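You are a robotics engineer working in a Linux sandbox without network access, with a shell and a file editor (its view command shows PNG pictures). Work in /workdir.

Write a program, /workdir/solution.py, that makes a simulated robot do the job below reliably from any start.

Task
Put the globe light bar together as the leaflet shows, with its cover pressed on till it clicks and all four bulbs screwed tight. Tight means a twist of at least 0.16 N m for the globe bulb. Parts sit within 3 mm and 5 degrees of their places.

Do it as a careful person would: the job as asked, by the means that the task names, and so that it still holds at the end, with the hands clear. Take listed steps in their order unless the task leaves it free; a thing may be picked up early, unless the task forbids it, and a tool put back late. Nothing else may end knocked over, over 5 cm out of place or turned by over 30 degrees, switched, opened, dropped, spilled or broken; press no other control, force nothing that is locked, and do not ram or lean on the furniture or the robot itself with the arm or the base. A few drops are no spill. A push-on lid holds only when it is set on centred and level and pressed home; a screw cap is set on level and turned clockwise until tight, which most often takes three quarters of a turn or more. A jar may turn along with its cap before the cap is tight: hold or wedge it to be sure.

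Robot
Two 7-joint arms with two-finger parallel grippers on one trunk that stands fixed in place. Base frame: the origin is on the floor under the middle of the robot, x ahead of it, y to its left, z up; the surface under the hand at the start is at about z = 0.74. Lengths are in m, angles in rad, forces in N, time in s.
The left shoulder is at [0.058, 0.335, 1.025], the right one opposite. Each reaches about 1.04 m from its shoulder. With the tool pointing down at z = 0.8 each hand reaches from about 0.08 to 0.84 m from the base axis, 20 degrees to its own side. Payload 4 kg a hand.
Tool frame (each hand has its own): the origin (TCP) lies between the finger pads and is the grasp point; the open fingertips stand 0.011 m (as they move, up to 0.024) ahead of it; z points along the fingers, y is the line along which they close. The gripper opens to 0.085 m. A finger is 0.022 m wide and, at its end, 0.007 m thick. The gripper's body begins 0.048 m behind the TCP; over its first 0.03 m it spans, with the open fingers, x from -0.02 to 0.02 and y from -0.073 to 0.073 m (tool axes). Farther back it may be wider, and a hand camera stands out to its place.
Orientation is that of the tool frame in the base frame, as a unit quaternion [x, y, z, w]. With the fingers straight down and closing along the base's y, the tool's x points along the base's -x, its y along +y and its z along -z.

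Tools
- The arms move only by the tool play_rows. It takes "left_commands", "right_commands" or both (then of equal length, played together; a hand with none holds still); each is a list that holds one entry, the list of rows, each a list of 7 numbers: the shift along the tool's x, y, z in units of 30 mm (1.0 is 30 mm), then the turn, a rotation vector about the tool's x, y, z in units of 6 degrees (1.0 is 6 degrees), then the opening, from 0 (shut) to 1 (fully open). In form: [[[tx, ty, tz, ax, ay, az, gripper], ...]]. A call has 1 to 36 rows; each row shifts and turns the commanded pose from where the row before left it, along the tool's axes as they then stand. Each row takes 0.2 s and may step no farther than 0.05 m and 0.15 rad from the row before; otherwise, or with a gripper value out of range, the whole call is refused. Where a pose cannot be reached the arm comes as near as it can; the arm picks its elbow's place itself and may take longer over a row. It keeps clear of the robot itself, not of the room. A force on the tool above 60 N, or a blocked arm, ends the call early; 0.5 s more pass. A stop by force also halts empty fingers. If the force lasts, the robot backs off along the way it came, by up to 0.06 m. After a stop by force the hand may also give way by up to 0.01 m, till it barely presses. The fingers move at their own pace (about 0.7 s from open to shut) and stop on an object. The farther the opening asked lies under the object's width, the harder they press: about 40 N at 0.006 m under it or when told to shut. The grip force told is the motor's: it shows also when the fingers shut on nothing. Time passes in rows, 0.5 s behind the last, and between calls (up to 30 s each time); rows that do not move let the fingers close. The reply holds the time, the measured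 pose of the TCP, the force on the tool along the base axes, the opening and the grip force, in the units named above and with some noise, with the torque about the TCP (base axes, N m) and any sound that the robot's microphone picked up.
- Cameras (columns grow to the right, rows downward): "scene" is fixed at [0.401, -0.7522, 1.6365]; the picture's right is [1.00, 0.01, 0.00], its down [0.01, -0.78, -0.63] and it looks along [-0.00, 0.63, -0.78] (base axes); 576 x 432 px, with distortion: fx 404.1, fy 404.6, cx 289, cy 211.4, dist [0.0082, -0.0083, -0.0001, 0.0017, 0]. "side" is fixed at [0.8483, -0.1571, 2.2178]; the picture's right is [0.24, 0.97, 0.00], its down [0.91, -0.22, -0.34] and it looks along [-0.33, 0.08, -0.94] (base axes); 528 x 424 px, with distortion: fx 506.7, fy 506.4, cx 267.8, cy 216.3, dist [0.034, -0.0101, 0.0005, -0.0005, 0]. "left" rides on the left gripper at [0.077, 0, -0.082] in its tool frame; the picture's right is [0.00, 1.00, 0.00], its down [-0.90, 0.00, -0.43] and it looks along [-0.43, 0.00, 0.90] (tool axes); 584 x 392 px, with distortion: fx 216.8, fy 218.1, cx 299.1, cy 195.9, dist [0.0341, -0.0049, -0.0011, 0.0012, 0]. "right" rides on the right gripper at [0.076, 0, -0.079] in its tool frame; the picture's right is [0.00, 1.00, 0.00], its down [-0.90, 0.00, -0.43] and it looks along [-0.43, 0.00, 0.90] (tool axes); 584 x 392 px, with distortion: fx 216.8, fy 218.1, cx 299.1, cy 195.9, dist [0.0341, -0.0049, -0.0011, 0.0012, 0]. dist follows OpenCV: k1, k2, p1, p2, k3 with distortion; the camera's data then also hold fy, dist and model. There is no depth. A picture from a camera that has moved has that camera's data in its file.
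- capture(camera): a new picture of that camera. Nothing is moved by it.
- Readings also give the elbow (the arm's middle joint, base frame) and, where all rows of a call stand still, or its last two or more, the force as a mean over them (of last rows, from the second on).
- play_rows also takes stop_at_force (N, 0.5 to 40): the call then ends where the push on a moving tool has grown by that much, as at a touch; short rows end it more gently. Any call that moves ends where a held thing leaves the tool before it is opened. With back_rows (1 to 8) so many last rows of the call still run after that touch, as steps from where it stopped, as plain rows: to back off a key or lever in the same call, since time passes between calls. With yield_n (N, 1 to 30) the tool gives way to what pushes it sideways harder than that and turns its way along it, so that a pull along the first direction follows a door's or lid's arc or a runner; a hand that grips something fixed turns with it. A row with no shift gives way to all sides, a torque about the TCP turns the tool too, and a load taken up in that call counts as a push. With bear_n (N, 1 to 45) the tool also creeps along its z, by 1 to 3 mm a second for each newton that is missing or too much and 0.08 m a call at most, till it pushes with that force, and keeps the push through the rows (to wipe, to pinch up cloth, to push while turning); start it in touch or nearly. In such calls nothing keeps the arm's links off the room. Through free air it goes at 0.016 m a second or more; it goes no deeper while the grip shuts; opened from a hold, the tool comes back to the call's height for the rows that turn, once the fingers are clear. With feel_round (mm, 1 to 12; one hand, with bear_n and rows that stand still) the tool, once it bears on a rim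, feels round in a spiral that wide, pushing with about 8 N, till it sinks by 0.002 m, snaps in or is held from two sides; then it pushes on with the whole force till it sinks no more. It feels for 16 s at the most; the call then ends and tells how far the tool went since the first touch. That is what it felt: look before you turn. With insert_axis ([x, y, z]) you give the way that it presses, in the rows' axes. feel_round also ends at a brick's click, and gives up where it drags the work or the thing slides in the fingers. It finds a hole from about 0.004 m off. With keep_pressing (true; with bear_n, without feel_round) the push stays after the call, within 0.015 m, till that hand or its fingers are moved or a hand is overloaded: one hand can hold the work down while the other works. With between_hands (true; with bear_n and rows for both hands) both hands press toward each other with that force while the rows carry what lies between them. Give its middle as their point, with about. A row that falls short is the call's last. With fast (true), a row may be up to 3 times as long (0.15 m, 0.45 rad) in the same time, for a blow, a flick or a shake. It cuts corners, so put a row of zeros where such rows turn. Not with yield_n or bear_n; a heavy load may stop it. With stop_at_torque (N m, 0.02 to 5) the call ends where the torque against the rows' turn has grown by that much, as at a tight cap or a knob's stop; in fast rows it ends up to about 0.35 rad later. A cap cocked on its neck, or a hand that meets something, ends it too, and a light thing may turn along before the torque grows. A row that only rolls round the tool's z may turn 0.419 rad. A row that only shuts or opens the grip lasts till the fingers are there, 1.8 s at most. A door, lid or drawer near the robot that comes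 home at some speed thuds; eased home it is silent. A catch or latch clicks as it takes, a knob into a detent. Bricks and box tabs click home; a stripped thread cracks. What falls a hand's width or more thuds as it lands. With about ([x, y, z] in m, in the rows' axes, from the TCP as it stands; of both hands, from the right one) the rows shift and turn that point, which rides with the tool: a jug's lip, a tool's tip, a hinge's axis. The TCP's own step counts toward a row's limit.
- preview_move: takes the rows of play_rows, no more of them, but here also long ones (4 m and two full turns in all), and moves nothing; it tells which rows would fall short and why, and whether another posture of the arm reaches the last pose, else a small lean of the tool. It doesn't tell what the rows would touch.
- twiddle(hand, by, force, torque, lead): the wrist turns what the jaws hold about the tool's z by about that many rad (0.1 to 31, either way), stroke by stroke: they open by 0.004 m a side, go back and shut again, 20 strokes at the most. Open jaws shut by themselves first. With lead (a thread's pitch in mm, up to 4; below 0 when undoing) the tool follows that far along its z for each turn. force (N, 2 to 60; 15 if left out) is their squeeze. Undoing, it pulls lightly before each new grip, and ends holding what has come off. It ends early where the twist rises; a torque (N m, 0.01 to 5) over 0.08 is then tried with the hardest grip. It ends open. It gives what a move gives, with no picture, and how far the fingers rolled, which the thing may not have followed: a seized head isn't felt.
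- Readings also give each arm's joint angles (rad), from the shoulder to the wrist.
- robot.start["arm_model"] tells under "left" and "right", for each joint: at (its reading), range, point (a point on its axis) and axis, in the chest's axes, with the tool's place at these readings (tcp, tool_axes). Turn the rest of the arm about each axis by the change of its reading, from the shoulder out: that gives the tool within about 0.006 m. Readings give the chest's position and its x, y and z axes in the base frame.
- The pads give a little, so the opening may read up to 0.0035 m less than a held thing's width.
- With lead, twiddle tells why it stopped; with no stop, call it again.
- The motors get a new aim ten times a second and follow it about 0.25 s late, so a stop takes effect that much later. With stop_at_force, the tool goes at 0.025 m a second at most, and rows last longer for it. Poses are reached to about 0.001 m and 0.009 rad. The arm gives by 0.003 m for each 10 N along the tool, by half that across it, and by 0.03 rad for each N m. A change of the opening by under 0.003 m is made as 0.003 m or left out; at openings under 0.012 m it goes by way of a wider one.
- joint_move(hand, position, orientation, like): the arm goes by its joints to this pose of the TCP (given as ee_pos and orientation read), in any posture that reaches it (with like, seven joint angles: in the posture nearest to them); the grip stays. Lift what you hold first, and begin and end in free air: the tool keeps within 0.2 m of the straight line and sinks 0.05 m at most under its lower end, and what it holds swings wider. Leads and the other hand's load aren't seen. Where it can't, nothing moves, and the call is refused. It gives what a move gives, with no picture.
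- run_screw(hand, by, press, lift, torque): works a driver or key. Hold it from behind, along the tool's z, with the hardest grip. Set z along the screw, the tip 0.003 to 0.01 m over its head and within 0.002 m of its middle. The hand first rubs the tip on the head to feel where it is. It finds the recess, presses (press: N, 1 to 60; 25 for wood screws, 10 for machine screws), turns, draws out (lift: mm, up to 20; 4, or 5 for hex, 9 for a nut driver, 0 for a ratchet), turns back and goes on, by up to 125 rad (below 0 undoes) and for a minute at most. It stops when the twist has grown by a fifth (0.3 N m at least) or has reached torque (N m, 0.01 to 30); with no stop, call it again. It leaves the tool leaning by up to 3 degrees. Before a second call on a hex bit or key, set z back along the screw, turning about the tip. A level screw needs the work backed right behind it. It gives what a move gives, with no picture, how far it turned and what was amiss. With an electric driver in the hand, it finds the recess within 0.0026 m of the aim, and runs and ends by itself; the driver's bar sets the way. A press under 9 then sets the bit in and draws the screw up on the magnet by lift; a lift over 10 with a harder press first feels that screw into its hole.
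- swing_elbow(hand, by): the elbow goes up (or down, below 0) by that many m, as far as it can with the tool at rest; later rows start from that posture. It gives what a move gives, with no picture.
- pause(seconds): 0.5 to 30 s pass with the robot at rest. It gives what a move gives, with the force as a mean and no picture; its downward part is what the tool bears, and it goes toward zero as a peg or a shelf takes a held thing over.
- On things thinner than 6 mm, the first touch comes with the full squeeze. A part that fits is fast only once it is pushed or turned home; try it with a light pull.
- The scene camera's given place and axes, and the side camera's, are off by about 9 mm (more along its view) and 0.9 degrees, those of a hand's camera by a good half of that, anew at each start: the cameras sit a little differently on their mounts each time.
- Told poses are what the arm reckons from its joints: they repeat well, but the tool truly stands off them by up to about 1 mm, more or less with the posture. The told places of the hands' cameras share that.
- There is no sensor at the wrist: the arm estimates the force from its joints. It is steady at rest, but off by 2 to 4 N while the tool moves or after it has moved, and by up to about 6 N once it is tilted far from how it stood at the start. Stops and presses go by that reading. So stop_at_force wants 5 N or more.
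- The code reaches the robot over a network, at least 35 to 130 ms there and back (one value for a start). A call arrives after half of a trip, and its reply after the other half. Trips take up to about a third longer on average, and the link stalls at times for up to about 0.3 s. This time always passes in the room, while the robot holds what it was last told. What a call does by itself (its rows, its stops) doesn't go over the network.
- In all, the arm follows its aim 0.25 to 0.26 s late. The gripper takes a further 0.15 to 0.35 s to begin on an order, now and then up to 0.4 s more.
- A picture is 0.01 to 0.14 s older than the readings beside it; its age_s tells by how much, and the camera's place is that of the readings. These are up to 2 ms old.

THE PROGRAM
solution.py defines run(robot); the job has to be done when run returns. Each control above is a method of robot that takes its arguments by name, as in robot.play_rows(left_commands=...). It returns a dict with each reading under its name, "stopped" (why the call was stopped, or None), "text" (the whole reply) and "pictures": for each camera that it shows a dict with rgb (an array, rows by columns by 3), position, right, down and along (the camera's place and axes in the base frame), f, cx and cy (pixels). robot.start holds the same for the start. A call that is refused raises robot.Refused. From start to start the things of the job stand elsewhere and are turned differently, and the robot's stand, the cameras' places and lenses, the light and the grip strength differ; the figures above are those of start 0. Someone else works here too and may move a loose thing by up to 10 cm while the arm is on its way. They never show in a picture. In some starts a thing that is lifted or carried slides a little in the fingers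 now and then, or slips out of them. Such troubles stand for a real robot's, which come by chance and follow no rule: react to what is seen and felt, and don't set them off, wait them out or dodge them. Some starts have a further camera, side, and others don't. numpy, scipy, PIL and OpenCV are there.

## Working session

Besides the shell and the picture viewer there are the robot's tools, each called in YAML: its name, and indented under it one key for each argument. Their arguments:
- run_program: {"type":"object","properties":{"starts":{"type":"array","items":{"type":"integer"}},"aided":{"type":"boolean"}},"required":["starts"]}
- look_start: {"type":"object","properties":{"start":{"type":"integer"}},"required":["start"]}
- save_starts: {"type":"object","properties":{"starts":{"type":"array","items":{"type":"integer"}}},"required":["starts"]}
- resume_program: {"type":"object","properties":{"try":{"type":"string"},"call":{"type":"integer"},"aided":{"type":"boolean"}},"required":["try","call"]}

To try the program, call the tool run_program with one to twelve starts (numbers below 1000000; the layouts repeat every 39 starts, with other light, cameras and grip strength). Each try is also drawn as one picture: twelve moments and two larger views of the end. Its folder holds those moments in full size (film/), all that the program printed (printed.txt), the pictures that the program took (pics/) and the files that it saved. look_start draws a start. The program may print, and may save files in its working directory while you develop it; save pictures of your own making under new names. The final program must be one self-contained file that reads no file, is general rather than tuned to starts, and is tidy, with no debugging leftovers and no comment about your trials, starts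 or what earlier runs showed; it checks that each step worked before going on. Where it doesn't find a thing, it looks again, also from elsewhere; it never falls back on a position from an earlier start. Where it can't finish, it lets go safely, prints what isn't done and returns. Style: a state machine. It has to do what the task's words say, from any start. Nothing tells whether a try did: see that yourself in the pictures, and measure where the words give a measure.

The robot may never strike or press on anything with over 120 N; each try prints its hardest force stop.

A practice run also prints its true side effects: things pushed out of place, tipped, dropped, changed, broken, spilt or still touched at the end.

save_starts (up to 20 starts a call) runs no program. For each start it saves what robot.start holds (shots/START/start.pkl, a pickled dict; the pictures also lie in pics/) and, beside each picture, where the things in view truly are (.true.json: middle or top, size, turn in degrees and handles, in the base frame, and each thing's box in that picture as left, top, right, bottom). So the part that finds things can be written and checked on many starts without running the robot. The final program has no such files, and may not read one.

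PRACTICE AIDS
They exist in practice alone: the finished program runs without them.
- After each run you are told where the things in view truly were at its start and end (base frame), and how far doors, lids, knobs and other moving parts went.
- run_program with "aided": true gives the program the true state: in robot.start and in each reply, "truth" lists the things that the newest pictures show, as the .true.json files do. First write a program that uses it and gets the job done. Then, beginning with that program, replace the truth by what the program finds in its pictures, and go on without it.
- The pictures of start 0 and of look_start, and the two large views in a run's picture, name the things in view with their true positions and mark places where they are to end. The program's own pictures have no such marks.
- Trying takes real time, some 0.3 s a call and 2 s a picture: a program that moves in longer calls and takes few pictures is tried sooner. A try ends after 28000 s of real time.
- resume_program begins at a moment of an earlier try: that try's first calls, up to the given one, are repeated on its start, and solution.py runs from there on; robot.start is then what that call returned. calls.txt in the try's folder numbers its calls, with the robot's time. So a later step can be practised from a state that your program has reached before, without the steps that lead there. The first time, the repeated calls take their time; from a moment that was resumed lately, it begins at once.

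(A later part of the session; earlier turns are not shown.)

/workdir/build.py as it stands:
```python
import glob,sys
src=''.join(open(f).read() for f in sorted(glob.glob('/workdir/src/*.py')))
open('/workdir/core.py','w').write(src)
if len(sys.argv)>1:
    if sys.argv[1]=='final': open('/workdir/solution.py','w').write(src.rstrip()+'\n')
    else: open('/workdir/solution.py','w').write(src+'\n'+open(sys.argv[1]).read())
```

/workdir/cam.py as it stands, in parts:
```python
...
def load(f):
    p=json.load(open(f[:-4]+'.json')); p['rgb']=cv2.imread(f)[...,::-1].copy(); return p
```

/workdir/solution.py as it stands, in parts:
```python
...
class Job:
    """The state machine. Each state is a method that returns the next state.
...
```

```bash
cd /workdir && cat src/60_plan.py; cat logx.py; cat mkres.py
```

```text
# ------------------------------------------------------------------ planning

SPINS = np.arange(24) * np.pi / 12
LEANS = {"holder": (0, -0.2, 0.2, -0.4, 0.4, -0.6, 0.6, -0.8),
         "cover": (0, -0.15, 0.15, -0.3, 0.3),
         "sleeve": (0, -0.2, 0.2, -0.4, 0.4, -0.6, 0.6, -0.8),
         "bulb": (-0.6, -0.45, -0.75, -0.3, -0.9)}
WIDE, NARROW = 0.012, 0.006     # by how much the fingers open beyond a part's width


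@dataclass
class Plan:
    """One way to take a part and put it somewhere."""
    arm: Arm
    part: Thing
    grasp: np.ndarray       # the tool in the part's frame
    goal: np.ndarray        # the part's frame when it is let go
    slot: int               # None where it is only put down elsewhere
    cost: float

    @property
    def width(self):
        return width_of(self.part.kind, self.grasp)

    @property
    def pick(self):
        return self.part.frame @ self.grasp

    @property
    def place(self):
        return self.goal @ self.grasp


def width_of(kind, grasp):
    """What the pads span: a part's length where they are on its ends, else its width."""
    on_ends = kind != "bulb" and abs(grasp[2, 1]) > 0.7
    return 2 * KINDS[kind].middle if on_ends else KINDS[kind].width


def grasps_of(part, leans=None):
    """Tool poses in a part's frame from which it can be mounted, the pads on its sides."""
    kind, up = KINDS[part.kind], part.frame[2, :3]
    first = np.arctan2(up[1], up[0]) if abs(up[2]) < 0.9 else 0.0
    spins, places = SPINS, [np.zeros(3)]
    if part.kind == "cover":
        spins = (0, np.pi)
        places = [(x, 0, z) for x in (0, -0.012, 0.012, -0.024, 0.024) for z in (0, 0.005)]
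    elif part.toppled:
        places = [up * higher + UP * 0.002 for higher in (0.003, 0.0055, 0.007)]
        slants = (0, -0.25, 0.25) if leans else (0,)
        spins = [side + slant for side in (0, np.pi) for slant in slants]
    grasps = np.array([pose(UP * kind.grip + place, turn(UP * (first + spin)) @ FINGERS_DOWN)
                       @ pose(rotation=turn(Y_AXIS * lean)) @ pose(-UP * kind.behind)
                       for place in places for lean in leans or LEANS[part.kind] for spin in spins])
    tools = part.frame @ grasps
    return grasps[(np.abs(tools[:, 2, 1]) < 0.3) & (tools[:, 2, 2] < -0.4)]


def any_grasps_of(part):
    """Grasps that do for moving a part: a globe can be taken from any side but its neck's."""
    if part.toppled:
        by_sides = grasps_of(part, (-0.6, -0.8, 0.8, -1.2, 1.2, -1.57, 1.57, -1.9, 1.9))
        return np.concatenate([by_sides, end_grasps(part)])
    if part.kind != "bulb":
        return grasps_of(part)
    grasps = inverse(part.frame) @ pose(part.point) @ globe_grasps()
    return grasps[(np.abs(grasps[:, 2, 1]) < 0.57) & (grasps[:, 2, 2] < 0.6)]


def end_grasps(part):
    """Tool poses in a toppled part's frame with the pads on its two ends."""
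    kind, up = KINDS[part.kind], unit(part.frame[2, :3] * (1, 1, 0))
    plumb = pose(UP * kind.middle + 0.005 * up, np.column_stack([np.cross(up, UP), UP, -up]))
    return np.array([plumb @ pose(rotation=turn(UP * spin) @ turn(Y_AXIS * lean))
                     @ pose(-UP * kind.behind)
                     for spin in (0, np.pi) for lean in (0, -0.3, 0.3, -0.6, 0.6)])


@functools.lru_cache(maxsize=None)
def globe_grasps():
    """Tool poses round a globe at the origin, from above and aslant, deep and shallow."""
    directions = [-UP] + [way * np.sin(tilt) - UP * np.cos(tilt)
                          for tilt in (0.25, 0.5, 0.75) for way in spokes(8)]
    tools = np.array([aimed(-behind * direction, direction, facing)
                      for behind in (0.007, 0.014) for direction in directions for facing in SPINS])
    return tools[np.abs(tools[:, 2, 1]) < 0.45]


def turned_copies(frame, count):
    """The frame in that many turns about the vertical through its origin."""
    return np.array([pose(frame[:3, 3], turn(UP * 2 * np.pi * k / count) @ frame[:3, :3])
                     for k in range(count)])


def crowding(table, tool, width, things, slack=0.0):
    """The cost of how near the hand comes to things on its way down, and the opening to use."""
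    near = [thing for thing in things
            if np.linalg.norm(thing.point - tool[:3, 3]) < EXTENT[thing.kind] + 0.3]
    way = [tool, raised(tool, 0.025), raised(tool, HOVER)]
    for gap, penalty in ((width + WIDE, 0), (width + NARROW, 2)):
        room = table.hand_room(way, gap, near) + table.slack + slack
        if room > 0.0025 - 0.001 * penalty:
            return penalty + 0.006 / np.clip(room, 0.002, 0.012), gap
        if room < -0.003:
            break
    return np.inf, gap


def plans_for(table, arm, part, grasps, goals, slot=None, ignore=(), most=5):
    """The best ways for an arm to take a part to one of these goal frames."""
    things = table.things(part, *ignore)
    picks, places = part.frame @ grasps, goals[:, None] @ grasps
    held_at = (grasps @ pose(UP * KINDS[part.kind].behind))[:, :3, 3] - UP * KINDS[part.kind].grip
    change_of_side = min(part.failures, 2) * np.sin(facing_of(picks) + 2.4 * part.failures)
    cost = (arm.strain(picks, HOVER) + arm.strain(places, HOVER)
            + 60 * np.linalg.norm(held_at, axis=1) + change_of_side
            + 0.1 * np.abs(arm.roll(picks) - arm.roll(arm.tool))
            + 0.1 * np.abs(arm.roll(places) - arm.roll(picks)))
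    crowded, plans = {}, []
    for index in np.argsort(cost, axis=None):
        g, k = np.unravel_index(index, cost.shape)
        total = cost[g, k]
        if total == np.inf or (len(plans) >= most and total + 1 > plans[most - 1].cost):
            break
        for tool in (picks[k], places[g, k]):
            key = (np.round(tool, 3) + 0.0).tobytes()
            if key not in crowded and total < np.inf:
                crowded[key] = crowding(table, tool, width_of(part.kind, grasps[k]), things)[0]
            total += crowded.get(key, 0)
        if total < np.inf:
            plans = sorted(plans + [Plan(arm, part, grasps[k], goals[g], slot, total)],
                           key=lambda plan: plan.cost)
    return plans[:most]


def mounting_plans(table, arm, part, ignore=()):
    """Ways to put a part into the open slot that lies nearest to the arm and can be served."""
    if part.kind == "holder" and part.toppled:
        return []       # it has to be stood up first, to be gripped true
    seats = {slot: table.seat(part.kind, slot) for slot in table.open_slots(part.kind)}
    for slot in sorted(seats, key=lambda slot: np.linalg.norm(seats[slot][:3, 3] - arm.shoulder)):
        goals = turned_copies(seats[slot], KINDS[part.kind].turns)
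        plans = plans_for(table, arm, part, grasps_of(part), goals, slot, ignore)
        if plans:
            return plans
    return []


def free_spots(table, part, arm):
    """Places on the bare mat with room all round, those handiest for the arm first."""
    spots = apply(table.axes, table.cells[::2, ::2][table.bare[::2, ::2]]) + UP * 0.002
    spots = spots[table.on_mat(spots, 0.06) & (local(table.axes, spots)[:, 1] < 0.2)]
    room = np.min([thing.distance(spots) - 0.02 * (thing.kind in ("bar", "leaflet"))
                   for thing in table.things(part)], 0)
    reach = np.linalg.norm((spots - arm.shoulder)[:, :2], axis=1)
    worth = (np.minimum(room, 0.085) - 0.15 * np.maximum(np.abs(reach - 0.47) - 0.1, 0)
             - 0.02 * np.linalg.norm(spots - part.point, axis=1))
    chosen = []
    for k in np.argsort(-worth):
        if room[k] > 0.04 and all(np.linalg.norm(spots[k] - spot) > 0.06 for spot in chosen):
            chosen.append(spots[k])
    return [np.array([*spot[:2], TABLE]) for spot in chosen]


def lying_frames(part, spot, count):
    """Frames for a part laid on its side at a spot, with the same side up as now."""
    rotation, slope = part.frame[:3, :3], KINDS[part.kind].slope
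    axis = unit(rotation[:, 2] * (1, 1, 0)) * np.cos(slope) + UP * np.sin(slope)
    middle = pose(spot + UP * KINDS[part.kind].rest, turn_between(rotation[:, 2], axis) @ rotation)
    return turned_copies(middle, count) @ pose(-UP * KINDS[part.kind].middle)


def resting_frames(table, part, spot, arm, lying):
    """How a part may be left at a spot: upright, or on its side as is handy for the arm."""
    things = table.things(part)
    frames = lying_frames(part, spot, 16) if lying else turned_copies(pose(spot), 24)
    body = part_skin(part.kind)
    frames = frames[[clearance(apply(frame, body), things).min() > 0.02 for frame in frames]]
    if part.kind == "bulb":
        return frames[unit(frames[:, :2, 2]) @ unit((arm.shoulder - spot)[:2]) > 0.3]
    laid = [Thing(part.kind, frame) for frame in frames]
    return frames[[not lying or can_take(table, arm, thing, grasps_of(thing), things, 2.3)
                   for thing in laid]]


def relay_plans(table, arms, part):
    """Ways to put a part down where the arm that is best placed for an open slot can take it."""
    seats = [table.seat(part.kind, slot)[:3, 3] for slot in table.open_slots(part.kind)]
    server = min(arms, key=lambda arm: 0.15 * np.linalg.norm(part.point - arm.shoulder) + min(
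        (max(np.linalg.norm(seat - arm.shoulder), 0.68) for seat in seats), default=0))
    things = table.things(part)
    for lying in (False, True) if part.toppled else (part.kind == "bulb",):
        grasps = any_grasps_of(part) if lying else grasps_of(part)
        able = [arm for arm in arms if can_take(table, arm, part, grasps, things)]
        for spot in free_spots(table, part, server)[:20] if able else ():
            goals = resting_frames(table, part, spot, server, lying)
            plans = [plan for arm in able for plan in plans_for(table, arm, part, grasps, goals)]
            if plans:
                return sorted(plans, key=lambda plan: plan.cost)
    return []


def can_take(table, arm, part, grasps, things, strain=np.inf):
    """Whether one of these grasps is within the arm's reach and leaves the hand room."""
    return any(crowding(table, part.frame @ grasp, width_of(part.kind, grasp), things)[0] < np.inf
               for grasp in grasps[arm.strain(part.frame @ grasps, HOVER) < strain])


def in_the_way(table, arms, part):
    """Whether a part lies where the cover goes, or will be shut in once the bar is filled."""
    if table.bar.distance(part.point) > 0.1:
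        return False
    flat = apply(part.frame, part_skin(part.kind)) * (1, 1, 0) + UP * (TABLE + 0.01)
    if Thing("cover", table.seat("cover", 0)).distance(flat).min() < 0.002:
        return True
    kinds = list(KINDS)[:list(KINDS).index(part.kind) + 1]
    filled = table.fixtures() + [Thing(kind, table.seat(kind, slot))
                                 for kind in kinds for slot in range(KINDS[kind].count)]
    return not any(can_take(table, arm, part, any_grasps_of(part), filled) for arm in arms)


def route(table, arm, start, goal, load=None):
    """Stops from start to goal, at the lowest height at which hand and load clear everything."""
    things = table.things() if load is None else table.things(load.part)
    points, margins = hand_skin(round(arm.gap, 2))
    if load is not None:
        carried = local(load.grasp, part_skin(load.part.kind))
        points, margins = np.vstack([points, carried]), np.append(margins, np.zeros(len(carried)))
    if apart(start, goal) < 0.012 and angle_of(inverse(start) @ goal) < 0.1:
        return [goal]
    lowest = max(start[2, 3], goal[2, 3])
    best = (-np.inf, None)
    for rise, inward in itertools.product((0, 0.025, 0.05, 0.08, 0.12), (0, 0.1, 0.2)):
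        ends = [raised(end, lowest + rise - end[2, 3]) for end in (start, goal)]
        if inward:
            way = arm.glide(*ends)
            middle = way[len(way) // 2]
            ends.insert(1, shifted(middle, -inward * table.axes[:3, 1]))
        ends = [pulled_in(arm, end) for end in ends]
        way = np.array([ends[0], *arm.path(ends[1:], start=ends[0])])
        swept = np.stack([apply(tool, points) for tool in way])
        room = min((table.room(swept, things) - margins).min(), swept[..., 2].min() - TABLE - 0.042)
        stops = [end for end in ends if min(apart(end, start), apart(end, goal)) > 0.004] + [goal]
        if room > 0.012:
            return stops
        best = max(best, (room, stops), key=lambda item: item[0])
    if best[0] < 0.002:
        raise Unreachable("no clear way")
    return best[1]


def pulled_in(arm, tool):
    """The pose, moved level toward the shoulder as far as the arm's length demands."""
    wrist = arm.wrist(tool)
    level = np.linalg.norm(wrist[:2])
    allowed = np.sqrt(max(0.728 ** 2 - wrist[2] ** 2, 0.04))
    return shifted(tool, -unit(wrist * (1, 1, 0)) * max(0, level - allowed))


def viewpoint(table, arm, point, distance, facings):
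    """A clear, reachable pose with the tool pointing at a point from that distance."""
    outward = unit((point - arm.shoulder) * (1, 1, 0))
    for tilt in np.arange(0, 0.75, 0.1):
        direction = outward * np.sin(tilt) - UP * np.cos(tilt)
        for facing in facings:
            tool = aimed(point - distance * direction, direction, facing)
            if (arm.strain(tool, 0.02) < np.inf
                    and table.hand_room([tool], FULL_GAP, table.things()) > 0.02):
                return tool
    return None



# ---- development logging
import time as _t, pickle as _p, traceback as _tb
_L=open('log.txt','w'); _T0=_t.time()
def log(*a): print(*a,file=_L); _L.flush()
def mm(v): return ' '.join('%.1f'%(x*1000) for x in np.ravel(v))
def fr(f): return mm(f[:3,3])+' y%.1f t%.1f'%(np.degrees(yaw_of(f) if tilt_of(f)<.5 else np.arctan2(-f[1,2],-f[0,2])),np.degrees(tilt_of(f)))
_STD=('time','left_','right_','chest','left joints','right joints','stopped in')
_N=[0]; _TRUTH={}
class _R:
    def __init__(s,r): s.r=r; s.start=r.start; s.Refused=r.Refused; s.t=0
    def __getattr__(s,n):
        def f(**k):
            t=_t.time()
            try: r=getattr(s.r,n)(**k)
            except s.Refused as e: log('   REFUSED',n,e); raise
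            _N[0]+=1; dt=_t.time()-t
            if n=='capture':
                log('   #%d capture %s'%(_N[0],k['camera']),*[l for l in r['text'].split('\n') if 'heard' in l]); _TRUTH[_N[0]]=r.get('truth')
            elif n=='preview_move': log('   #%d preview %.1fs'%(_N[0],dt),r['text'][:230])
            else:
                h=k.get('hand') or ('left' if 'left_commands' in k else 'right'); s.t=r['time']
                x=[l for l in r['text'].split('\n') if not l.startswith(_STD)]
                T=pose(r[h+'_ee_pos'],Rotation.from_quat(r[h+'_orientation']).as_matrix())
                log('   #%d %s %s%s t%.0f %.1fs'%(_N[0],h[0],n[:4],len(k[h+'_commands'][0]) if n=='play_rows' else '',r['time'],dt),mm(T[:3,3]),'f%.0f t%.0f'%(np.degrees(facing_of(T)),np.degrees(np.arccos(min(1,-T[2,2])))),'F',r[h+'_wrist_force'],'gap',mm(r[h+'_finger_gap']),'J',r[h+'_joint angles'][4:],{a:b for a,b in k.items() if 'comm' not in a and a!='hand'} or '',' | '.join(x)[:300],'STOP:'+r['stopped'][:110] if r['stopped'] and n=='play_rows' else '')
            return r
        return f
_fit=fit
def fit(kind,frame,views,spread,others=(),pivot=None):
    r=_fit(kind,frame,views,spread,others,pivot)
    import sys
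    who=sys._getframe(1).f_code.co_name
    if who not in('measure','<listcomp>','<genexpr>','measure_bulb'):
        ax=frame if pivot is None else pivot; d=Rotation.from_matrix(ax[:3,:3].T@r.frame[:3,:3]@frame[:3,:3].T@ax[:3,:3]).as_rotvec(degrees=True)
        log('      fit',who,kind,'q%.2f n%d'%(r.quality,r.count),'d',mm((r.frame-frame)[:3,3]@ax[:3,:3]),'r',d.round(1))
        if len(views)==1 and who!='calibrate': overlay(kind,r.frame,views[0],others,'%s_%d'%(who,int(1000*max(spread[:3]))))
    return r
def overlay(kind,f,v,others,tag):
    im=cv2.resize(np.clip(v.image,0,255).astype(np.uint8)[...,::-1],None,fx=2,fy=2,interpolation=cv2.INTER_CUBIC)
    px=Trace(kind,f,v,others,3).pixels
    if not len(px): return
    for q in px: cv2.circle(im,tuple(int(x) for x in np.round((q+.5)*2-.5)),1,(0,0,255),-1)
    lo=np.maximum(0,px.min(0)*2-50).astype(int); hi=(px.max(0)*2+50).astype(int)
    cv2.imwrite('ov_%03d_%s_%s.jpg'%(_N[0],kind,tag),im[lo[1]:hi[1],lo[0]:hi[0]])
_cal=calibrate
def calibrate(views,bar):
    r=_cal(views,bar)
    log('   CAL',None if r is None else (mm(r[0][:3,3]),mm(Rotation.from_matrix(r[0][:3,:3]).as_rotvec()),fr(r[1]))); return r
_look=Arm.look; _LOOKS={}
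def look(self):
    v=_look(self); _LOOKS[_N[0]]=(self.side,self.mount,self.tool,self.gap); return v
Arm.look=look
_TABLES={}
def _wrap(name):
    f=getattr(Job,name)
    def g(self):
        p=self.plan
        log('==',name,'#%d real %.0f'%(_N[0],_t.time()-_T0),*(() if name!='reach' else (p.arm.side,p.part.kind,fr(p.part.frame),'slot',p.slot,'cost %.1f'%p.cost,'goal',fr(p.goal))))
        if self.table: _TABLES[_N[0]]=(name,[(q.kind,q.frame,q.slot) for q in self.table.things()],p and (p.part.kind,p.part.frame,p.grasp,p.slot))
        if name=='choose':
            log('   loose:','; '.join(q.kind[0]+'~'*int(q.toppled)+' '+' '.join('%.0f'%(x*1000) for x in q.point[:2]) for q in self.table.loose()))
            _p.dump((self.table,[(a.mount,a.reply) for a in self.arms],self.clicked,self.arm.side),open('snap_%03d.pkl'%_N[0],'wb')) if SNAP else 0
        return f(self)
    g.__name__=name; setattr(Job,name,g)
SNAP=False
_NAME={'holder':'porcelain lampholder','cover':'chrome cover','sleeve':'brass sleeve','bulb':'globe bulb'}
_MID={'holder':.022,'cover':.0105,'sleeve':.013,'bulb':-.0135}
_lal=Job.look_at_load
def look_at_load(self):
    v=_lal(self); p=self.plan.part; T=_TRUTH.get(_N[0])
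    if T:
        T=T['things'] if isinstance(T,dict) else T
        c=apply(p.frame,UP*_MID[p.kind]); L=[t for t in T if t['name']==_NAME[p.kind]]
        if L:
            t=min(L,key=lambda t:np.linalg.norm(t['centre']-c))
            log('      truth-est',p.kind,mm(t['centre']-c),'tilt %s est %.0f'%(t['tilt'],np.degrees(tilt_of(p.frame))),'yaw %s est %.1f'%(t['yaw'],np.degrees(yaw_of(p.frame))))
    return v
Job.look_at_load=look_at_load
for _n in 'locate survey choose search reach look_round grip carry insert check take_back put_down press tighten recover finish'.split(): _wrap(_n)
def run(robot):
    import json; j=Job(_R(robot)); json.dump({a.side:a.camera.tolist() for a in j.arms},open('cams.json','w'))
    try: j.run()
    except Exception: log(_tb.format_exc()); print(_tb.format_exc()[-600:])
    _p.dump((_LOOKS,_TABLES,_TRUTH),open('state.pkl','wb'))
    print('calls',_N[0],'real %.0f'%(_t.time()-_T0))
"""python3 mkres.py run call body.py -> resume program with the table as it was"""
import sys,pickle,numpy as np,subprocess
run,call,body=sys.argv[1],int(sys.argv[2]),open(sys.argv[3]).read()
L,T,_=pickle.load(open(f'runs/{run}/state.pkl','rb'))
k=max(c for c in T if c<=call); TH=[(a,np.array(f).tolist(),s) for a,f,s in T[k][1]]
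M={v[0]:v[1].tolist() for c,v in sorted(L.items()) if v[1] is not None}
open('x_res.py','w').write(open('logx.py').read()+f'''
TH={TH}
M={M}
def run(robot):
    j=Job(_R(robot)); th=[Thing(k,np.array(f),slot=s) for k,f,s in TH]
    t=j.table=Table(th[0].frame,th[1].frame); t.parts=th[4:]
    t.low,t.high=np.array([-.7,-.22]),np.array([.7,.49]); t.to_clutter=np.ones(t.bare.shape)
    for a in j.arms: a.mount=np.array(M[a.side]); a.bar=th[0].frame
'''+''.join('    '+l+'\n' for l in body.splitlines()))
subprocess.run(['python3','build.py','x_res.py'])
```

```bash
cd /workdir && cp solution.py final_v1.py && cat logx.py > x_short.py && cat >> x_short.py <<'EOF'

def _retry(self,state):
    self.mishaps+=1
    return state if self.mishaps<2 else None
Job.retry=_retry
EOF
python3 build.py x_short.py && echo built
```

```text
built
```

run_program:
  starts: [109]
  aided: true

```text
start 109: the program ran to its end; ended at 49 s after 27 calls; force stops 0; side effects: none; picture: runs/025_start109/film.png
truly, at the start (base frame, m): porcelain lampholder middle [0.486, 0.449, 0.762], turned -42.0 degrees; brass sleeve middle [0.409, 0.24, 0.753], turned 102.0 degrees; porcelain lampholder middle [0.352, 0.27, 0.762], turned -94.0 degrees; brass sleeve middle [0.335, 0.457, 0.753], turned 57.0 degrees; porcelain lampholder middle [0.319, -0.01, 0.762], turned -169.0 degrees; brass sleeve middle [0.475, -0.208, 0.753], turned 12.0 degrees; porcelain lampholder middle [0.328, -0.206, 0.762], turned 178.0 degrees; brass sleeve middle [0.326, -0.287, 0.753], turned -25.0 degrees; chrome cover middle [0.398, -0.015, 0.75], turned -91.0 degrees; globe bulb middle [0.456, 0.131, 0.785], turned -142.0 degrees; globe bulb middle [0.679, 0.452, 0.76], turned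 179.0 degrees; globe bulb middle [0.603, -0.048, 0.76], turned -82.0 degrees; globe bulb middle [0.532, -0.418, 0.76], turned 117.0 degrees; light bar leaflet middle [0.8, 0.078, 0.873], turned -101.0 degrees
truly, at the end (base frame, m): porcelain lampholder middle [0.486, 0.449, 0.762], turned -42.0 degrees; brass sleeve middle [0.409, 0.24, 0.753], turned 102.0 degrees; porcelain lampholder middle [0.352, 0.27, 0.762], turned -94.0 degrees; brass sleeve middle [0.335, 0.457, 0.753], turned 57.0 degrees; porcelain lampholder middle [0.319, -0.01, 0.762], turned -169.0 degrees; brass sleeve middle [0.475, -0.208, 0.753], turned 12.0 degrees; porcelain lampholder middle [0.328, -0.206, 0.762], turned 178.0 degrees; brass sleeve middle [0.326, -0.287, 0.753], turned -25.0 degrees; chrome cover middle [0.398, -0.015, 0.75], turned -91.0 degrees; globe bulb middle [0.456, 0.131, 0.785], turned -142.0 degrees; globe bulb middle [0.679, 0.452, 0.76], turned 179.0 degrees; globe bulb middle [0.603, -0.048, 0.76], turned -82.0 degrees; globe bulb middle [0.532, -0.418, 0.76], turned 117.0 degrees; light bar leaflet middle [0.8, 0.078, 0.873], turned -101.0 degrees
survey: the arm fell short
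recover: the arm fell short
calls 27 real 43
```

```bash
cd /workdir && cut -c1-420 runs/025_start109/log.txt; grep -n "def find_bar" -A42 src/30_find.py; ls runs/025_start109/pics | head -30
```

```text
== locate #0 real 0
      fit locate leaflet q0.45 n247 d 7.9 6.3 0.0 r [ 0.   0.  -0.9]
== survey #0 real 1
   #1 l play12 t4 2.3s 360.0 379.9 1039.9 f-115 t0 F [-0.2, -2.1, -1.5] gap 85.3 J [0.55, 1.457, 1.442]   
   #2 r play9 t6 1.5s 490.9 -24.9 959.9 f-175 t0 F [-2.0, -0.6, 0.8] gap 85.3 J [0.278, 1.253, 2.402]   
   #3 capture right
   #4 r play13 t9 2.1s 490.1 -95.3 869.5 f128 t0 F [-0.1, -2.2, 0.9] gap 85.3 J [0.145, 0.922, 1.606]   
   #5 capture right
   #6 r play14 t13 2.1s 491.2 105.6 940.6 f59 t0 F [-1.6, -3.1, 0.3] gap 85.3 J [-0.066, 1.372, 0.274]   
   #7 capture right
   #8 r play10 t15 1.5s 489.2 104.7 870.0 f-4 t0 F [-2.2, 0.0, -0.4] gap 85.3 J [-0.255, 1.199, -0.705]   
   #9 capture right
   #10 r play15 t19 2.2s 491.5 -94.5 910.4 f-79 t0 F [-0.9, 0.1, 0.3] gap 85.3 J [-0.417, 1.093, -1.513]   
   #11 capture right
      fit calibrate bar q0.80 n270 d -1.7 1.5 -2.5 r [-0.  -0.   0.6]
      fit calibrate bar q0.85 n150 d -1.4 0.9 -4.1 r [0.1 0.  0.7]
      fit calibrate bar q0.80 n261 d 1.8 -0.6 -3.1 r [-0.  -0.1  0.7]
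      fit calibrate bar q0.86 n269 d -0.7 -0.9 -3.8 r [-0.1 -0.4 -0.4]
      fit calibrate bar q0.79 n243 d -2.0 0.1 -1.6 r [-0.1 -0.2 -0.3]
   CAL ('3.7 -3.5 -7.0', '5.5 -8.3 -2.0', '488.2 49.3 740.0 y-90.0 t0.0')
   #12 r play10 t23 2.1s 612.8 -244.9 998.5 f-90 t0 F [-2.5, 0.3, -0.6] gap 85.3 J [-0.449, 1.475, -1.412]   
   #13 capture right
   #14 r play36 t30 4.7s 447.0 -245.9 999.1 f173 t0 F [-1.6, -1.8, -1.7] gap 85.3 J [0.065, 1.164, 2.747]   
   #15 r play2 t31 1.0s 442.0 -245.8 999.0 f-180 t0 F [-1.8, -2.2, -0.6] gap 85.3 J [0.068, 1.161, 2.866]   
   #16 capture right
   #17 r play13 t35 1.9s 360.2 -379.5 1040.8 f115 t0 F [0.1, -0.5, -1.6] gap 85.3 J [0.002, 1.26, 2.166]   
   #18 l play12 t38 1.8s 489.4 135.1 960.6 f-173 t0 F [-0.5, -1.0, 0.5] gap 85.3 J [0.874, 1.468, 1.866]   
   #19 capture left
   #20 l play13 t41 2.0s 489.0 204.7 869.9 f-116 t0 F [-0.3, -0.4, 0.1] gap 85.3 J [0.841, 1.103, 1.018]   
   #21 capture left
   #22 l play14 t44 2.2s 492.2 39.1 941.1 f-58 t0 F [1.9, -1.3, -1.0] gap 85.3 J [1.096, 1.628, -0.346]  left hand out of reach, approached as far as the arm can: row 12 (row 12: joint 1 at its end (1 is at the shoulder); short by 0.014 m and 0.07 rad) 
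   #23 l play15 t45 0.9s 493.8 40.1 963.5 f-58 t1 F [-0.1, -0.8, 0.9] gap 85.3 J [1.005, 1.607, -0.286]  left hand out of reach, approached as far as the arm can: row 1 (row 1: joint 1 at its end (1 is at the shoulder); short by 0.011 m and 0.0 rad) 
   #24 l play14 t46 0.5s 495.2 41.4 983.0 f-58 t1 F [0.8, -2.6, -0.6] gap 85.3 J [0.965, 1.611, -0.257]  left hand out of reach, approached as far as the arm can: row 1 (row 1: joint 1 at its end (1 is at the shoulder); short by 0.019 m and 0.017 rad) 
== recover #24 real 41
   #25 l play2 t47 0.6s 495.1 41.4 982.9 f-58 t1 F [0.8, -2.6, -0.9] gap 85.3 J [0.965, 1.613, -0.257]   
   #26 l play14 t48 0.6s 496.3 41.9 995.8 f-57 t1 F [-0.3, -2.1, -0.5] gap 85.3 J [0.953, 1.634, -0.25]  left hand out of reach, approached as far as the arm can: row 1 (row 1: joint 1 at its end (1 is at the shoulder); short by 0.016 m and 0.0 rad) 
   #27 l play14 t49 0.5s 497.7 42.4 1007.4 f-57 t1 F [0.6, -1.0, -1.5] gap 85.3 J [0.944, 1.658, -0.234]  left hand out of reach, approached as far as the arm can: row 1 (row 1: joint 1 at its end (1 is at the shoulder); short by 0.011 m and 0.0 rad) 
66:def find_bar(views, middle, half, yaws):
67-    step = 0.002 if half < 0.1 else 0.005
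68-    return match(views, bar_template, 0.41, grid(middle, half, step, BAR_TOP), yaws)
69-
70-
71-def find_cover(views, middle, half):
72-    points = grid(middle, half, 0.003, COVER_HEIGHT)
73-    return match(views, cover_template, 0.21, points, np.arange(0, np.pi, 0.03))
74-
75-
76-def find_leaflet(views, bar):
77-    points = grid(apply(bar, (0, 0.17, 0)), 0.3, 0.006, 0)
78-    return match(views, leaflet_template, 0.27, points, yaw_of(bar) + np.arange(-0.7, 0.71, 0.04))
79-
80-
81-def lowest(values, share):
82-    """The mean of that share of each row which is lowest."""
83-    return np.sort(values, 1)[:, :max(1, int(share * values.shape[1]))].mean(1)
84-
85-
86-def upright_scores(kind, view, points):
87-    """How much the picture looks like a standing holder or sleeve with its top at each point."""
88-    def around(image, radius, drop=0.0, count=12):
89-        return view.value(image, points[:, None] + radius * spokes(count) - UP * drop)
90-
91-    if kind == "holder":
92-        ring = lowest(around(view.pale, 0.0112), 0.6)
93-        mouth = around(view.pale, 0.0035, count=6).mean(1)
94-        body = 1 - around(view.mat, 0.011, 0.032, 8).mean(1)
95-        alone = 1 - lowest(around(view.white, 0.031, 0.03), 0.6)
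96-        porcelain = 1 - lowest(around(view.warm, 0.012, 0.02), 0.5)
97-        return ramp((ring - mouth) / (ring + 0.3), 0, 0.5) * body * alone * porcelain
98-    gold = np.maximum(view.image[..., 0] - view.image[..., 2], 0) / 40
99-    ring, hole = lowest(around(gold, 0.016, count=16), 0.7), around(gold, 0.009).mean(1)
100-    outside = lowest(around(gold, 0.026), 0.6)
101-    dark = 1 - around(view.white, 0.008).mean(1)
102-    return (ring - 0.6 * hole - outside) / (ring + 0.4) * dark * 1.5
103-
104-
105-def lying_scores(kind, view, points):
106-    """How much the picture looks like a part on its side with its middle at each point."""
107-    toward = unit(view.eye - points)
108-    side = unit(np.cross(toward, (0.01, 1, 0)))
000_left.json
000_left.png
000_right.json
000_right.png
000_scene.json
000_scene.png
000_side.json
000_side.png
004_right.json
004_right.png
006_right.json
006_right.png
009_right.json
009_right.png
011_right.json
011_right.png
014_right.json
014_right.png
016_right.json
016_right.png
020_right.json
020_right.png
024_left.json
024_left.png
026_left.json
026_left.png
```

```bash
cd /workdir && cat runs/025_start109/calls.txt | tr '\n' ';' ; cat > solution.py <<'EOF'
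import numpy as np
def run(robot):
    s=robot.start
    print(s['text'][:900])
    m=s.get('arm_model')
    if m:
        for side in m: print(side, np.round(m[side]['range'],2).tolist(), np.round(m[side]['at'],2).tolist()); print(np.round(m[side]['point'],3).tolist()); print(np.round(m[side]['axis'],2).tolist())
    for by in (0.05,0.05,-0.05,-0.05,-0.05,-0.05):
        try:
            r=robot.swing_elbow(hand='left',by=by)
            print(by,r['left_joint angles'],r['left_elbow'],r['left_ee_pos'],[l for l in r['text'].split('\n') if not l.startswith(('left_','right_','chest','time'))])
        except robot.Refused as e: print('refused',e)
EOF
```

```text
1 3.7 s play_rows;2 6.0 s play_rows;3 6.1 s capture;4 9.3 s play_rows;5 9.3 s capture;6 12.7 s play_rows;7 12.8 s capture;8 15.4 s play_rows;9 15.5 s capture;10 19.1 s play_rows;11 19.1 s capture;12 22.6 s play_rows;13 22.7 s capture;14 30.5 s play_rows;15 31.4 s play_rows;16 31.6 s capture;17 34.7 s play_rows;18 37.7 s play_rows;19 37.8 s capture;20 41.0 s play_rows;21 41.0 s capture;22 44.4 s play_rows;23 45.2 s play_rows;24 46.0 s play_rows;25 46.9 s play_rows;26 47.8 s play_rows;27 48.6 s play_rows;
```

```bash
cd /workdir && grep -h "at its end\|out of reach" runs/*/log.txt | sed 's/.*left hand out/L out/; s/.*right hand out/R out/' | grep -o "^. out\|joint [0-9] at its end\|short by.*" | paste -sd' ' | sed 's/\([LR] out\)/\n\1/g' | sed 's/short by.*//' | sort | uniq -c; grep -c "at its end" runs/*/log.txt | grep -v ":0"
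```

```text
      1 
     29 L out 
      5 L out joint 1 at its end 
      2 R out joint 4 at its end 
runs/015_start3/log.txt:1
runs/015_start7/log.txt:1
runs/016_start12/log.txt:25
runs/016_start9/log.txt:1
runs/023_start38/log.txt:5
runs/025_start109/log.txt:5
```

resume_program:
  try: "025_start109"
  call: 22

```text
start 109: the program ran to its end; ended at 50 s after 6 calls; force stops 0; side effects: none; picture: runs/026_start109/film.png
truly, at the start (base frame, m): porcelain lampholder middle [0.486, 0.449, 0.762], turned -42.0 degrees; brass sleeve middle [0.409, 0.24, 0.753], turned 102.0 degrees; porcelain lampholder middle [0.352, 0.27, 0.762], turned -94.0 degrees; brass sleeve middle [0.335, 0.457, 0.753], turned 57.0 degrees; porcelain lampholder middle [0.319, -0.01, 0.762], turned -169.0 degrees; brass sleeve middle [0.475, -0.208, 0.753], turned 12.0 degrees; porcelain lampholder middle [0.328, -0.206, 0.762], turned 178.0 degrees; brass sleeve middle [0.326, -0.287, 0.753], turned -25.0 degrees; chrome cover middle [0.398, -0.015, 0.75], turned -91.0 degrees; globe bulb middle [0.456, 0.131, 0.785], turned -142.0 degrees; globe bulb middle [0.679, 0.452, 0.76], turned 179.0 degrees; globe bulb middle [0.603, -0.048, 0.76], turned -82.0 degrees; globe bulb middle [0.532, -0.418, 0.76], turned 117.0 degrees; light bar leaflet middle [0.8, 0.078, 0.873], turned -101.0 degrees
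truly, at the end (base frame, m): porcelain lampholder middle [0.486, 0.449, 0.762], turned -42.0 degrees; brass sleeve middle [0.409, 0.24, 0.753], turned 102.0 degrees; porcelain lampholder middle [0.352, 0.27, 0.762], turned -94.0 degrees; brass sleeve middle [0.335, 0.457, 0.753], turned 57.0 degrees; porcelain lampholder middle [0.319, -0.01, 0.762], turned -169.0 degrees; brass sleeve middle [0.475, -0.208, 0.753], turned 12.0 degrees; porcelain lampholder middle [0.328, -0.206, 0.762], turned 178.0 degrees; brass sleeve middle [0.326, -0.287, 0.753], turned -25.0 degrees; chrome cover middle [0.398, -0.015, 0.75], turned -91.0 degrees; globe bulb middle [0.456, 0.131, 0.785], turned -142.0 degrees; globe bulb middle [0.679, 0.452, 0.76], turned 179.0 degrees; globe bulb middle [0.603, -0.048, 0.76], turned -82.0 degrees; globe bulb middle [0.532, -0.418, 0.76], turned 117.0 degrees; light bar leaflet middle [0.8, 0.078, 0.873], turned -101.0 degrees
s far as the arm can: row 12 (row 12: joint 1 at its end (1 is at the shoulder); short by 0.014 m and 0.07 rad)
right_ee_pos: [0.3604, -0.3794, 1.0406]
right_orientation: [0.54, 0.842, 0.0, 0.002]
right_wrist_force: [-0.2, -0.3, -1.4]
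right_ft_torque: [0.05, 0.02, -0.17]
right_finger_gap: 0.0853
right_grip_force: 0.0
right_joint angles: [-0.201, 0.01, -0.035, 1.868, 0.002, 1.26, 2.168]
right_elbow: [0.063, -0.3361, 1.446]
left joints allow a turn about the tool's z of: [3.316, -2.793]
chest position: [-0.0001, -0.0001, 1.0251]
chest axes: [[
left [[-3.05, 3.05], [-2.2, 2.2], [-3.05, 3.05], [0.03, 2.53], [-3.05, 3.05], [-2.04, 2.04], [-3.05, 3.05]] [2.36, -0.85, 1.42, 1.67, 0.84, 1.62, 2.18]
[[0.06, 0.33, -0.128], [0.064, 0.326, 0.0], [0.18, 0.433, 0.139], [0.288, 0.543, 0.283], [0.404, 0.37, 0.297], [0.464, 0.283, 0.302], [0.464, 0.283, 0.135]]
[[0.0, 0.0, -1.0], [0.71, -0.71, 0.0], [0.53, 0.53, 0.66], [0.57, 0.36, -0.74], [0.57, -0.82, 0.05], [0.82, 0.57, -0.0], [-0.0, -0.0, -1.0]]
right [[-3.05, 3.05], [-2.2, 2.2], [-3.05, 3.05], [0.03, 2.53], [-3.05, 3.05], [-2.04, 2.04], [-3.05, 3.05]] [0.22, 0.36, -0.46, 1.33, 0.16, 1.49, 2.48]
[[0.06, -0.33, -0.128], [0.061, -0.335, 0.0], [0.135, -0.326, 0.197], [0.204, -0.305, 0.395], [0.364, -0.172, 0.378], [0.447, -0.108, 0.37], [0.447, -0.108, 0.202]]
[[0.0, 0.0, 1.0], [-0.21, 0.98, 0.0], [-0.34, -0.08, -0.94], [-0.59, 0.79, 0.16], [-0.79, -0.61, 0.08], [-0.61, 0.79, 0.0], [-0.0, -0.0, 1.0]]
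0.05 [3.06, -1.035, 1.653, 1.431, 1.031, 1.566, -0.307] [0.4178, 0.3471, 1.245] [0.4922, 0.0391, 0.9417] ['left hand out of reach, approached as far as the arm can: row 1']
0.05 [3.06, -1.037, 1.651, 1.431, 1.031, 1.566, -0.307] [0.419, 0.347, 1.2441] [0.4921, 0.0391, 0.9413] ['left hand out of reach, approached as far as the arm can: row 1']
-0.05 [3.06, -1.093, 1.569, 1.433, 1.098, 1.628, -0.347] [0.4301, 0.349, 1.2241] [0.4918, 0.0392, 0.9405] ['left hand out of reach, approached as far as the arm can: row 1']
-0.05 [3.06, -1.093, 1.569, 1.433, 1.098, 1.628, -0.346] [0.4301, 0.349, 1.2241] [0.4919, 0.0392, 0.9406] ['left hand out of reach, approached as far as the arm can: row 1']
-0.05 [3.06, -1.093, 1.569, 1.433, 1.098, 1.628, -0.346] [0.4301, 0.349, 1.2241] [0.4919, 0.0393, 0.9406] ['left hand out of reach, approached as far as the arm can: row 1']
-0.05 [3.06, -1.093, 1.569, 1.433, 1.098, 1.628, -0.346] [0.4301, 0.349, 1.2241] [0.4919, 0.0393, 0.9406] ['left hand out of reach, approached as far as the arm can: row 1']
```

```bash
cd /workdir && grep -h -B2 -A3 "at its end" runs/023_start38/log.txt runs/016_start9/log.txt runs/015_start3/log.txt runs/015_start7/log.txt | cut -c1-330 | head -50
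```

```text
   loose: b 608 -459
   #324 l play17 t784 1.8s 360.6 381.4 1040.0 f-114 t0 F [-1.0, -0.5, 1.6] gap 71.6 J [0.007, 1.26, 2.164]   
   #325 preview 0.3s right hand would fall short: row 4 (row 4: joint 6 at its end (1 is at the shoulder); short by 0.016 m and 0.052 rad; another posture of the arm reaches the last pose)
   #326 preview 0.2s right hand would fall short: row 4 (row 4: joint 6 at its end (1 is at the shoulder); short by 0.016 m and 0.052 rad; another posture of the arm reaches the last pose)
   #327 preview 0.3s right hand would fall short: row 4 (row 4: joint 6 at its end (1 is at the shoulder); short by 0.016 m and 0.052 rad; another posture of the arm reaches the last pose)
   #328 preview 0.3s right hand would fall short: row 4 (row 4: joint 6 at its end (1 is at the shoulder); short by 0.016 m and 0.052 rad; another posture of the arm reaches the last pose)
   #329 preview 0.3s right hand would fall short: row 4, 5, 11 (row 4: joint 6 at its end (1 is at the shoulder); short by 0.027 m and 0.105 rad; another posture of the arm reaches the last pose)
   #330 preview 0.2s every row is in reach
== reach #330 real 863 right bulb 608.5 -458.7 765.0 y159.6 t69.0 slot None cost 1.4 goal 588.7 -485.0 765.0 y47.1 t69.0
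   #331 r play21 t790 3.2s 608.0 -458.5 851.1 f15 t0 F [-1.1, 1.1, 1.6] gap 61.6 J [0.222, 1.035, 0.332]   
--
   loose: 
== finish #350 real 1092
   #351 l play32 t912 3.2s 399.6 325.5 1039.3 f-72 t0 F [1.2, -1.2, 1.8] gap 71.2 J [-2.171, -2.049, 3.061]  left hand out of reach, approached as far as the arm can: row 26 (row 26: joint 6, 7 at its end (1 is at the shoulder); short by 0.01 m and 0.105 rad) 
--
== search #655 real 1237
== finish #655 real 1237
   #656 r play18 t1237 1.1s 753.2 -66.7 1005.2 f151 t12 F [-1.1, 1.2, 0.1] gap 62.6 J [0.62, 1.738, 2.264]  right hand out of reach, approached as far as the arm can: row 3 (row 3: joint 4 at its end (1 is at the shoulder); short by 0.035 m and 0.0 rad)
--
   loose: s 523 -276; s 772 167; b 711 -93; s 519 213; s 864 -333; b 527 -417; b 605 329; b 579 508
== press #184 real 315
   #185 r play19 t296 1.7s 637.1 -0.7 1029.8 f90 t0 F [-1.0, 0.5, -1.3] gap 63.6 J [0.051, 1.995, 1.056]  right hand out of reach, approached as far as the arm can: row 5 (row 5: joint 4 at its end (1 is at the shoulder); short by 0.01 m and 0.0 rad)
== recover #185 real 317
   #186 r play2 t296 0.7s 628.9 -6.0 1029.5 f90 t0 F [1.2, 1.2, -1.3] gap 63.6 J [-0.021, 1.845, 1.061]  
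== choose #186 real 318
```

```bash
cd /workdir && python3 - <<'EOF'
import pickle,glob,numpy as np
for f in sorted(glob.glob('shots/*/start.pkl'),key=lambda s:int(s.split('/')[1])):
    s=pickle.load(open(f,'rb'))
    print(f.split('/')[1].rjust(3),'L',' '.join('%5.2f'%x for x in s['left_joint angles']),' R',' '.join('%5.2f'%x for x in s['right_joint angles']),np.round(s['left_ee_pos'],2),np.round(s['right_ee_pos'],2))
EOF
```

```text
  0 L -0.32  0.43 -0.81  1.44  0.31  1.41  2.64  R  0.05  0.34 -0.60  1.40  0.19  1.47  2.49 [0.49 0.24 1.05] [ 0.44 -0.13  1.08]
  1 L -0.36  0.59 -0.73  1.39  0.39  1.32  2.76  R -0.08  0.56 -0.72  1.39  0.37  1.33  2.49 [0.55 0.3  0.99] [ 0.52 -0.16  1.  ]
  2 L -0.21  0.53 -0.84  1.41  0.39  1.37  2.51  R -0.12  0.33 -0.78  1.44  0.23  1.47  2.49 [0.51 0.19 1.02] [ 0.43 -0.16  1.09]
  3 L  0.89  0.45  0.07  1.47 -0.03  1.22  2.32  R -0.14  0.50  0.62  1.38 -0.29  1.35 -2.37 [ 0.38 -0.03  0.99] [ 0.49 -0.57  1.01]
  4 L  0.13  0.60 -0.57  1.21  0.32  1.42  2.47  R -0.90  0.57 -1.56  1.53  0.57  1.59  2.50 [0.53 0.11 1.02] [ 0.44 -0.32  1.08]
  5 L -0.07  0.20 -0.53  1.55  0.10  1.42  2.68  R -0.37  0.55 -0.97  1.55  0.47  1.29  2.48 [0.42 0.2  1.08] [ 0.49 -0.23  0.99]
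  6 L -0.29  0.35 -0.63  1.52  0.21  1.33  2.78  R -0.09  0.55 -0.72  1.39  0.36  1.33  2.50 [0.48 0.26 1.04] [ 0.52 -0.17  1.  ]
  7 L  2.42 -0.77  1.41  1.48  0.78  1.75  2.24  R  0.08  0.32 -0.56  1.38  0.17  1.49  2.52 [0.47 0.27 1.08] [ 0.44 -0.14  1.09]
  8 L -0.52  0.72 -1.27  1.47  0.69  1.46  2.39  R -0.34  0.55 -0.97  1.50  0.46  1.33  2.48 [0.52 0.26 1.  ] [ 0.5  -0.22  1.01]
  9 L -0.12  0.56 -0.77  1.40  0.39  1.33  2.48  R -0.01  0.35 -0.68  1.46  0.23  1.41  2.46 [0.52 0.17 1.  ] [ 0.44 -0.14  1.06]
 10 L  0.29  0.39 -0.39  1.39  0.14  1.39  2.47  R  0.53  0.47  0.92  1.52 -0.38  1.34 -2.71 [0.45 0.09 1.05] [ 0.51 -0.36  1.01]
 11 L -0.73  0.54 -1.30  1.60  0.52  1.41  2.52  R -0.10  0.35 -0.76  1.51  0.24  1.38  2.46 [0.46 0.29 1.03] [ 0.43 -0.15  1.06]
 12 L  0.55  0.51  0.90  1.49 -0.40  1.34 -2.75  R  0.06  0.37 -0.65  1.40  0.22  1.44  2.44 [0.53 0.34 1.01] [ 0.44 -0.12  1.07]
 13 L  0.43  0.52  0.96  1.38 -0.42  1.46 -2.63  R  0.32  0.42 -0.38  1.39  0.15  1.36  2.44 [0.53 0.4  1.04] [ 0.45 -0.08  1.04]
 14 L  0.05  0.51 -0.48  1.40  0.24  1.29  2.60  R -0.82  0.62 -1.52  1.56  0.62  1.55  2.43 [0.52 0.16 1.  ] [ 0.45 -0.3   1.06]
 15 L -0.42  0.40 -0.88  1.46  0.31  1.42  2.67  R -0.17  0.57 -0.83  1.41  0.42  1.34  2.47 [0.48 0.26 1.06] [ 0.51 -0.18  1.  ]
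 16 L -0.10  0.52 -0.68  1.40  0.33  1.34  2.55  R -0.46  0.55 -1.12  1.47  0.50  1.43  2.47 [0.51 0.18 1.01] [ 0.49 -0.24  1.04]
 17 L  0.21  0.37 -0.46  1.40  0.16  1.41  2.47  R -0.45  0.59 -1.08  1.57  0.53  1.31  2.42 [0.45 0.11 1.06] [ 0.49 -0.23  0.99]
 18 L -0.12  0.64 -0.86  1.40  0.48  1.32  2.39  R -0.42  0.58 -1.09  1.51  0.52  1.37  2.43 [0.52 0.15 0.98] [ 0.49 -0.23  1.01]
 19 L -0.37  0.40 -0.82  1.47  0.29  1.40  2.68  R -0.07  0.54 -0.71  1.32  0.35  1.41  2.51 [0.48 0.25 1.05] [ 0.52 -0.16  1.03]
 20 L  0.42  0.50  0.98  1.49 -0.42  1.37 -2.56  R  0.67  0.30 -0.12  1.46  0.03  1.39  2.36 [0.51 0.42 1.02] [ 0.37 -0.04  1.06]
 21 L -0.08  0.29 -0.65  1.55  0.18  1.37  2.55  R -0.58  0.60 -1.32  1.47  0.58  1.52  2.42 [0.43 0.17 1.06] [ 0.48 -0.26  1.05]
 22 L -0.20  0.43 -0.62  1.55  0.26  1.24  2.67  R -0.58  0.58 -1.28  1.49  0.56  1.49  2.44 [0.49 0.23 1.  ] [ 0.48 -0.26  1.05]
 23 L  0.59  0.43  1.18  1.49 -0.40  1.49 -2.56  R  0.05  0.38 -0.66  1.41  0.23  1.44  2.43 [0.48 0.4  1.07] [ 0.44 -0.12  1.07]
 24 L  0.04  0.33 -0.61  1.41  0.18  1.46  2.50  R -0.04  0.35 -0.71  1.48  0.23  1.39  2.46 [0.44 0.14 1.08] [ 0.44 -0.14  1.06]
 25 L -0.47  0.35 -1.16  1.55  0.33  1.45  2.44  R -0.05  0.34 -0.69  1.52  0.22  1.36  2.48 [0.42 0.2  1.08] [ 0.43 -0.15  1.05]
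 26 L -0.12  0.44 -0.60  1.42  0.25  1.36  2.65  R -0.44  0.54 -1.03  1.56  0.48  1.31  2.49 [0.5  0.21 1.03] [ 0.49 -0.24  1.  ]
 27 L -0.62  0.60 -1.19  1.51  0.56  1.41  2.54  R  0.23  0.36 -0.42  1.37  0.14  1.44  2.49 [0.5  0.29 1.02] [ 0.45 -0.11  1.07]
 28 L  0.35  0.39  0.71  1.62 -0.27  1.23 -2.73  R  0.07  0.38 -0.64  1.43  0.23  1.40  2.44 [0.49 0.39 1.  ] [ 0.44 -0.12  1.06]
 29 L  0.04  0.48 -0.47  1.39  0.22  1.32  2.62  R -0.68  0.68 -1.15  1.49  0.62  1.37  2.63 [0.52 0.17 1.01] [ 0.52 -0.34  0.99]
 30 L -0.39  0.63 -1.19  1.41  0.58  1.49  2.37  R -0.06  0.33 -0.70  1.52  0.22  1.36  2.49 [0.5  0.21 1.04] [ 0.43 -0.15  1.05]
 31 L  0.64  0.57  1.04  1.43 -0.49  1.42 -2.73  R -0.13  0.55 -0.81  1.32  0.39  1.43  2.48 [0.54 0.32 1.01] [ 0.52 -0.17  1.03]
 32 L -0.25  0.33 -0.92  1.48  0.26  1.46  2.48  R -0.69  0.65 -1.23  1.48  0.62  1.44  2.58 [0.43 0.17 1.08] [ 0.51 -0.33  1.02]
 33 L -0.14  0.47 -0.67  1.41  0.29  1.36  2.61  R -0.30  0.52 -0.92  1.43  0.41  1.39  2.52 [0.51 0.2  1.03] [ 0.5  -0.21  1.03]
 34 L  0.05  0.65  0.78  1.23 -0.45  1.43 -2.46  R  0.56  0.51 -0.14  1.37  0.07  1.27  2.43 [0.57 0.52 1.  ] [ 0.46 -0.03  0.99]
 35 L  0.52  0.66  1.10  1.36 -0.58  1.46 -2.59  R  0.67  0.30 -0.11  1.45  0.03  1.39  2.36 [0.56 0.36 1.01] [ 0.37 -0.03  1.06]
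 36 L -0.15  0.54 -0.75  1.46  0.37  1.29  2.51  R -0.51  0.38 -1.25  1.52  0.36  1.50  2.40 [0.51 0.19 1.  ] [ 0.42 -0.2   1.09]
 37 L -0.07  0.28 -0.64  1.50  0.17  1.42  2.56  R -0.48  0.70 -1.16  1.45  0.64  1.41  2.44 [0.43 0.17 1.07] [ 0.53 -0.26  0.99]
 38 L  0.14  0.36 -0.54  1.35  0.18  1.48  2.47  R -0.69  0.67 -1.44  1.58  0.66  1.48  2.36 [0.44 0.12 1.08] [ 0.47 -0.28  1.03]
```

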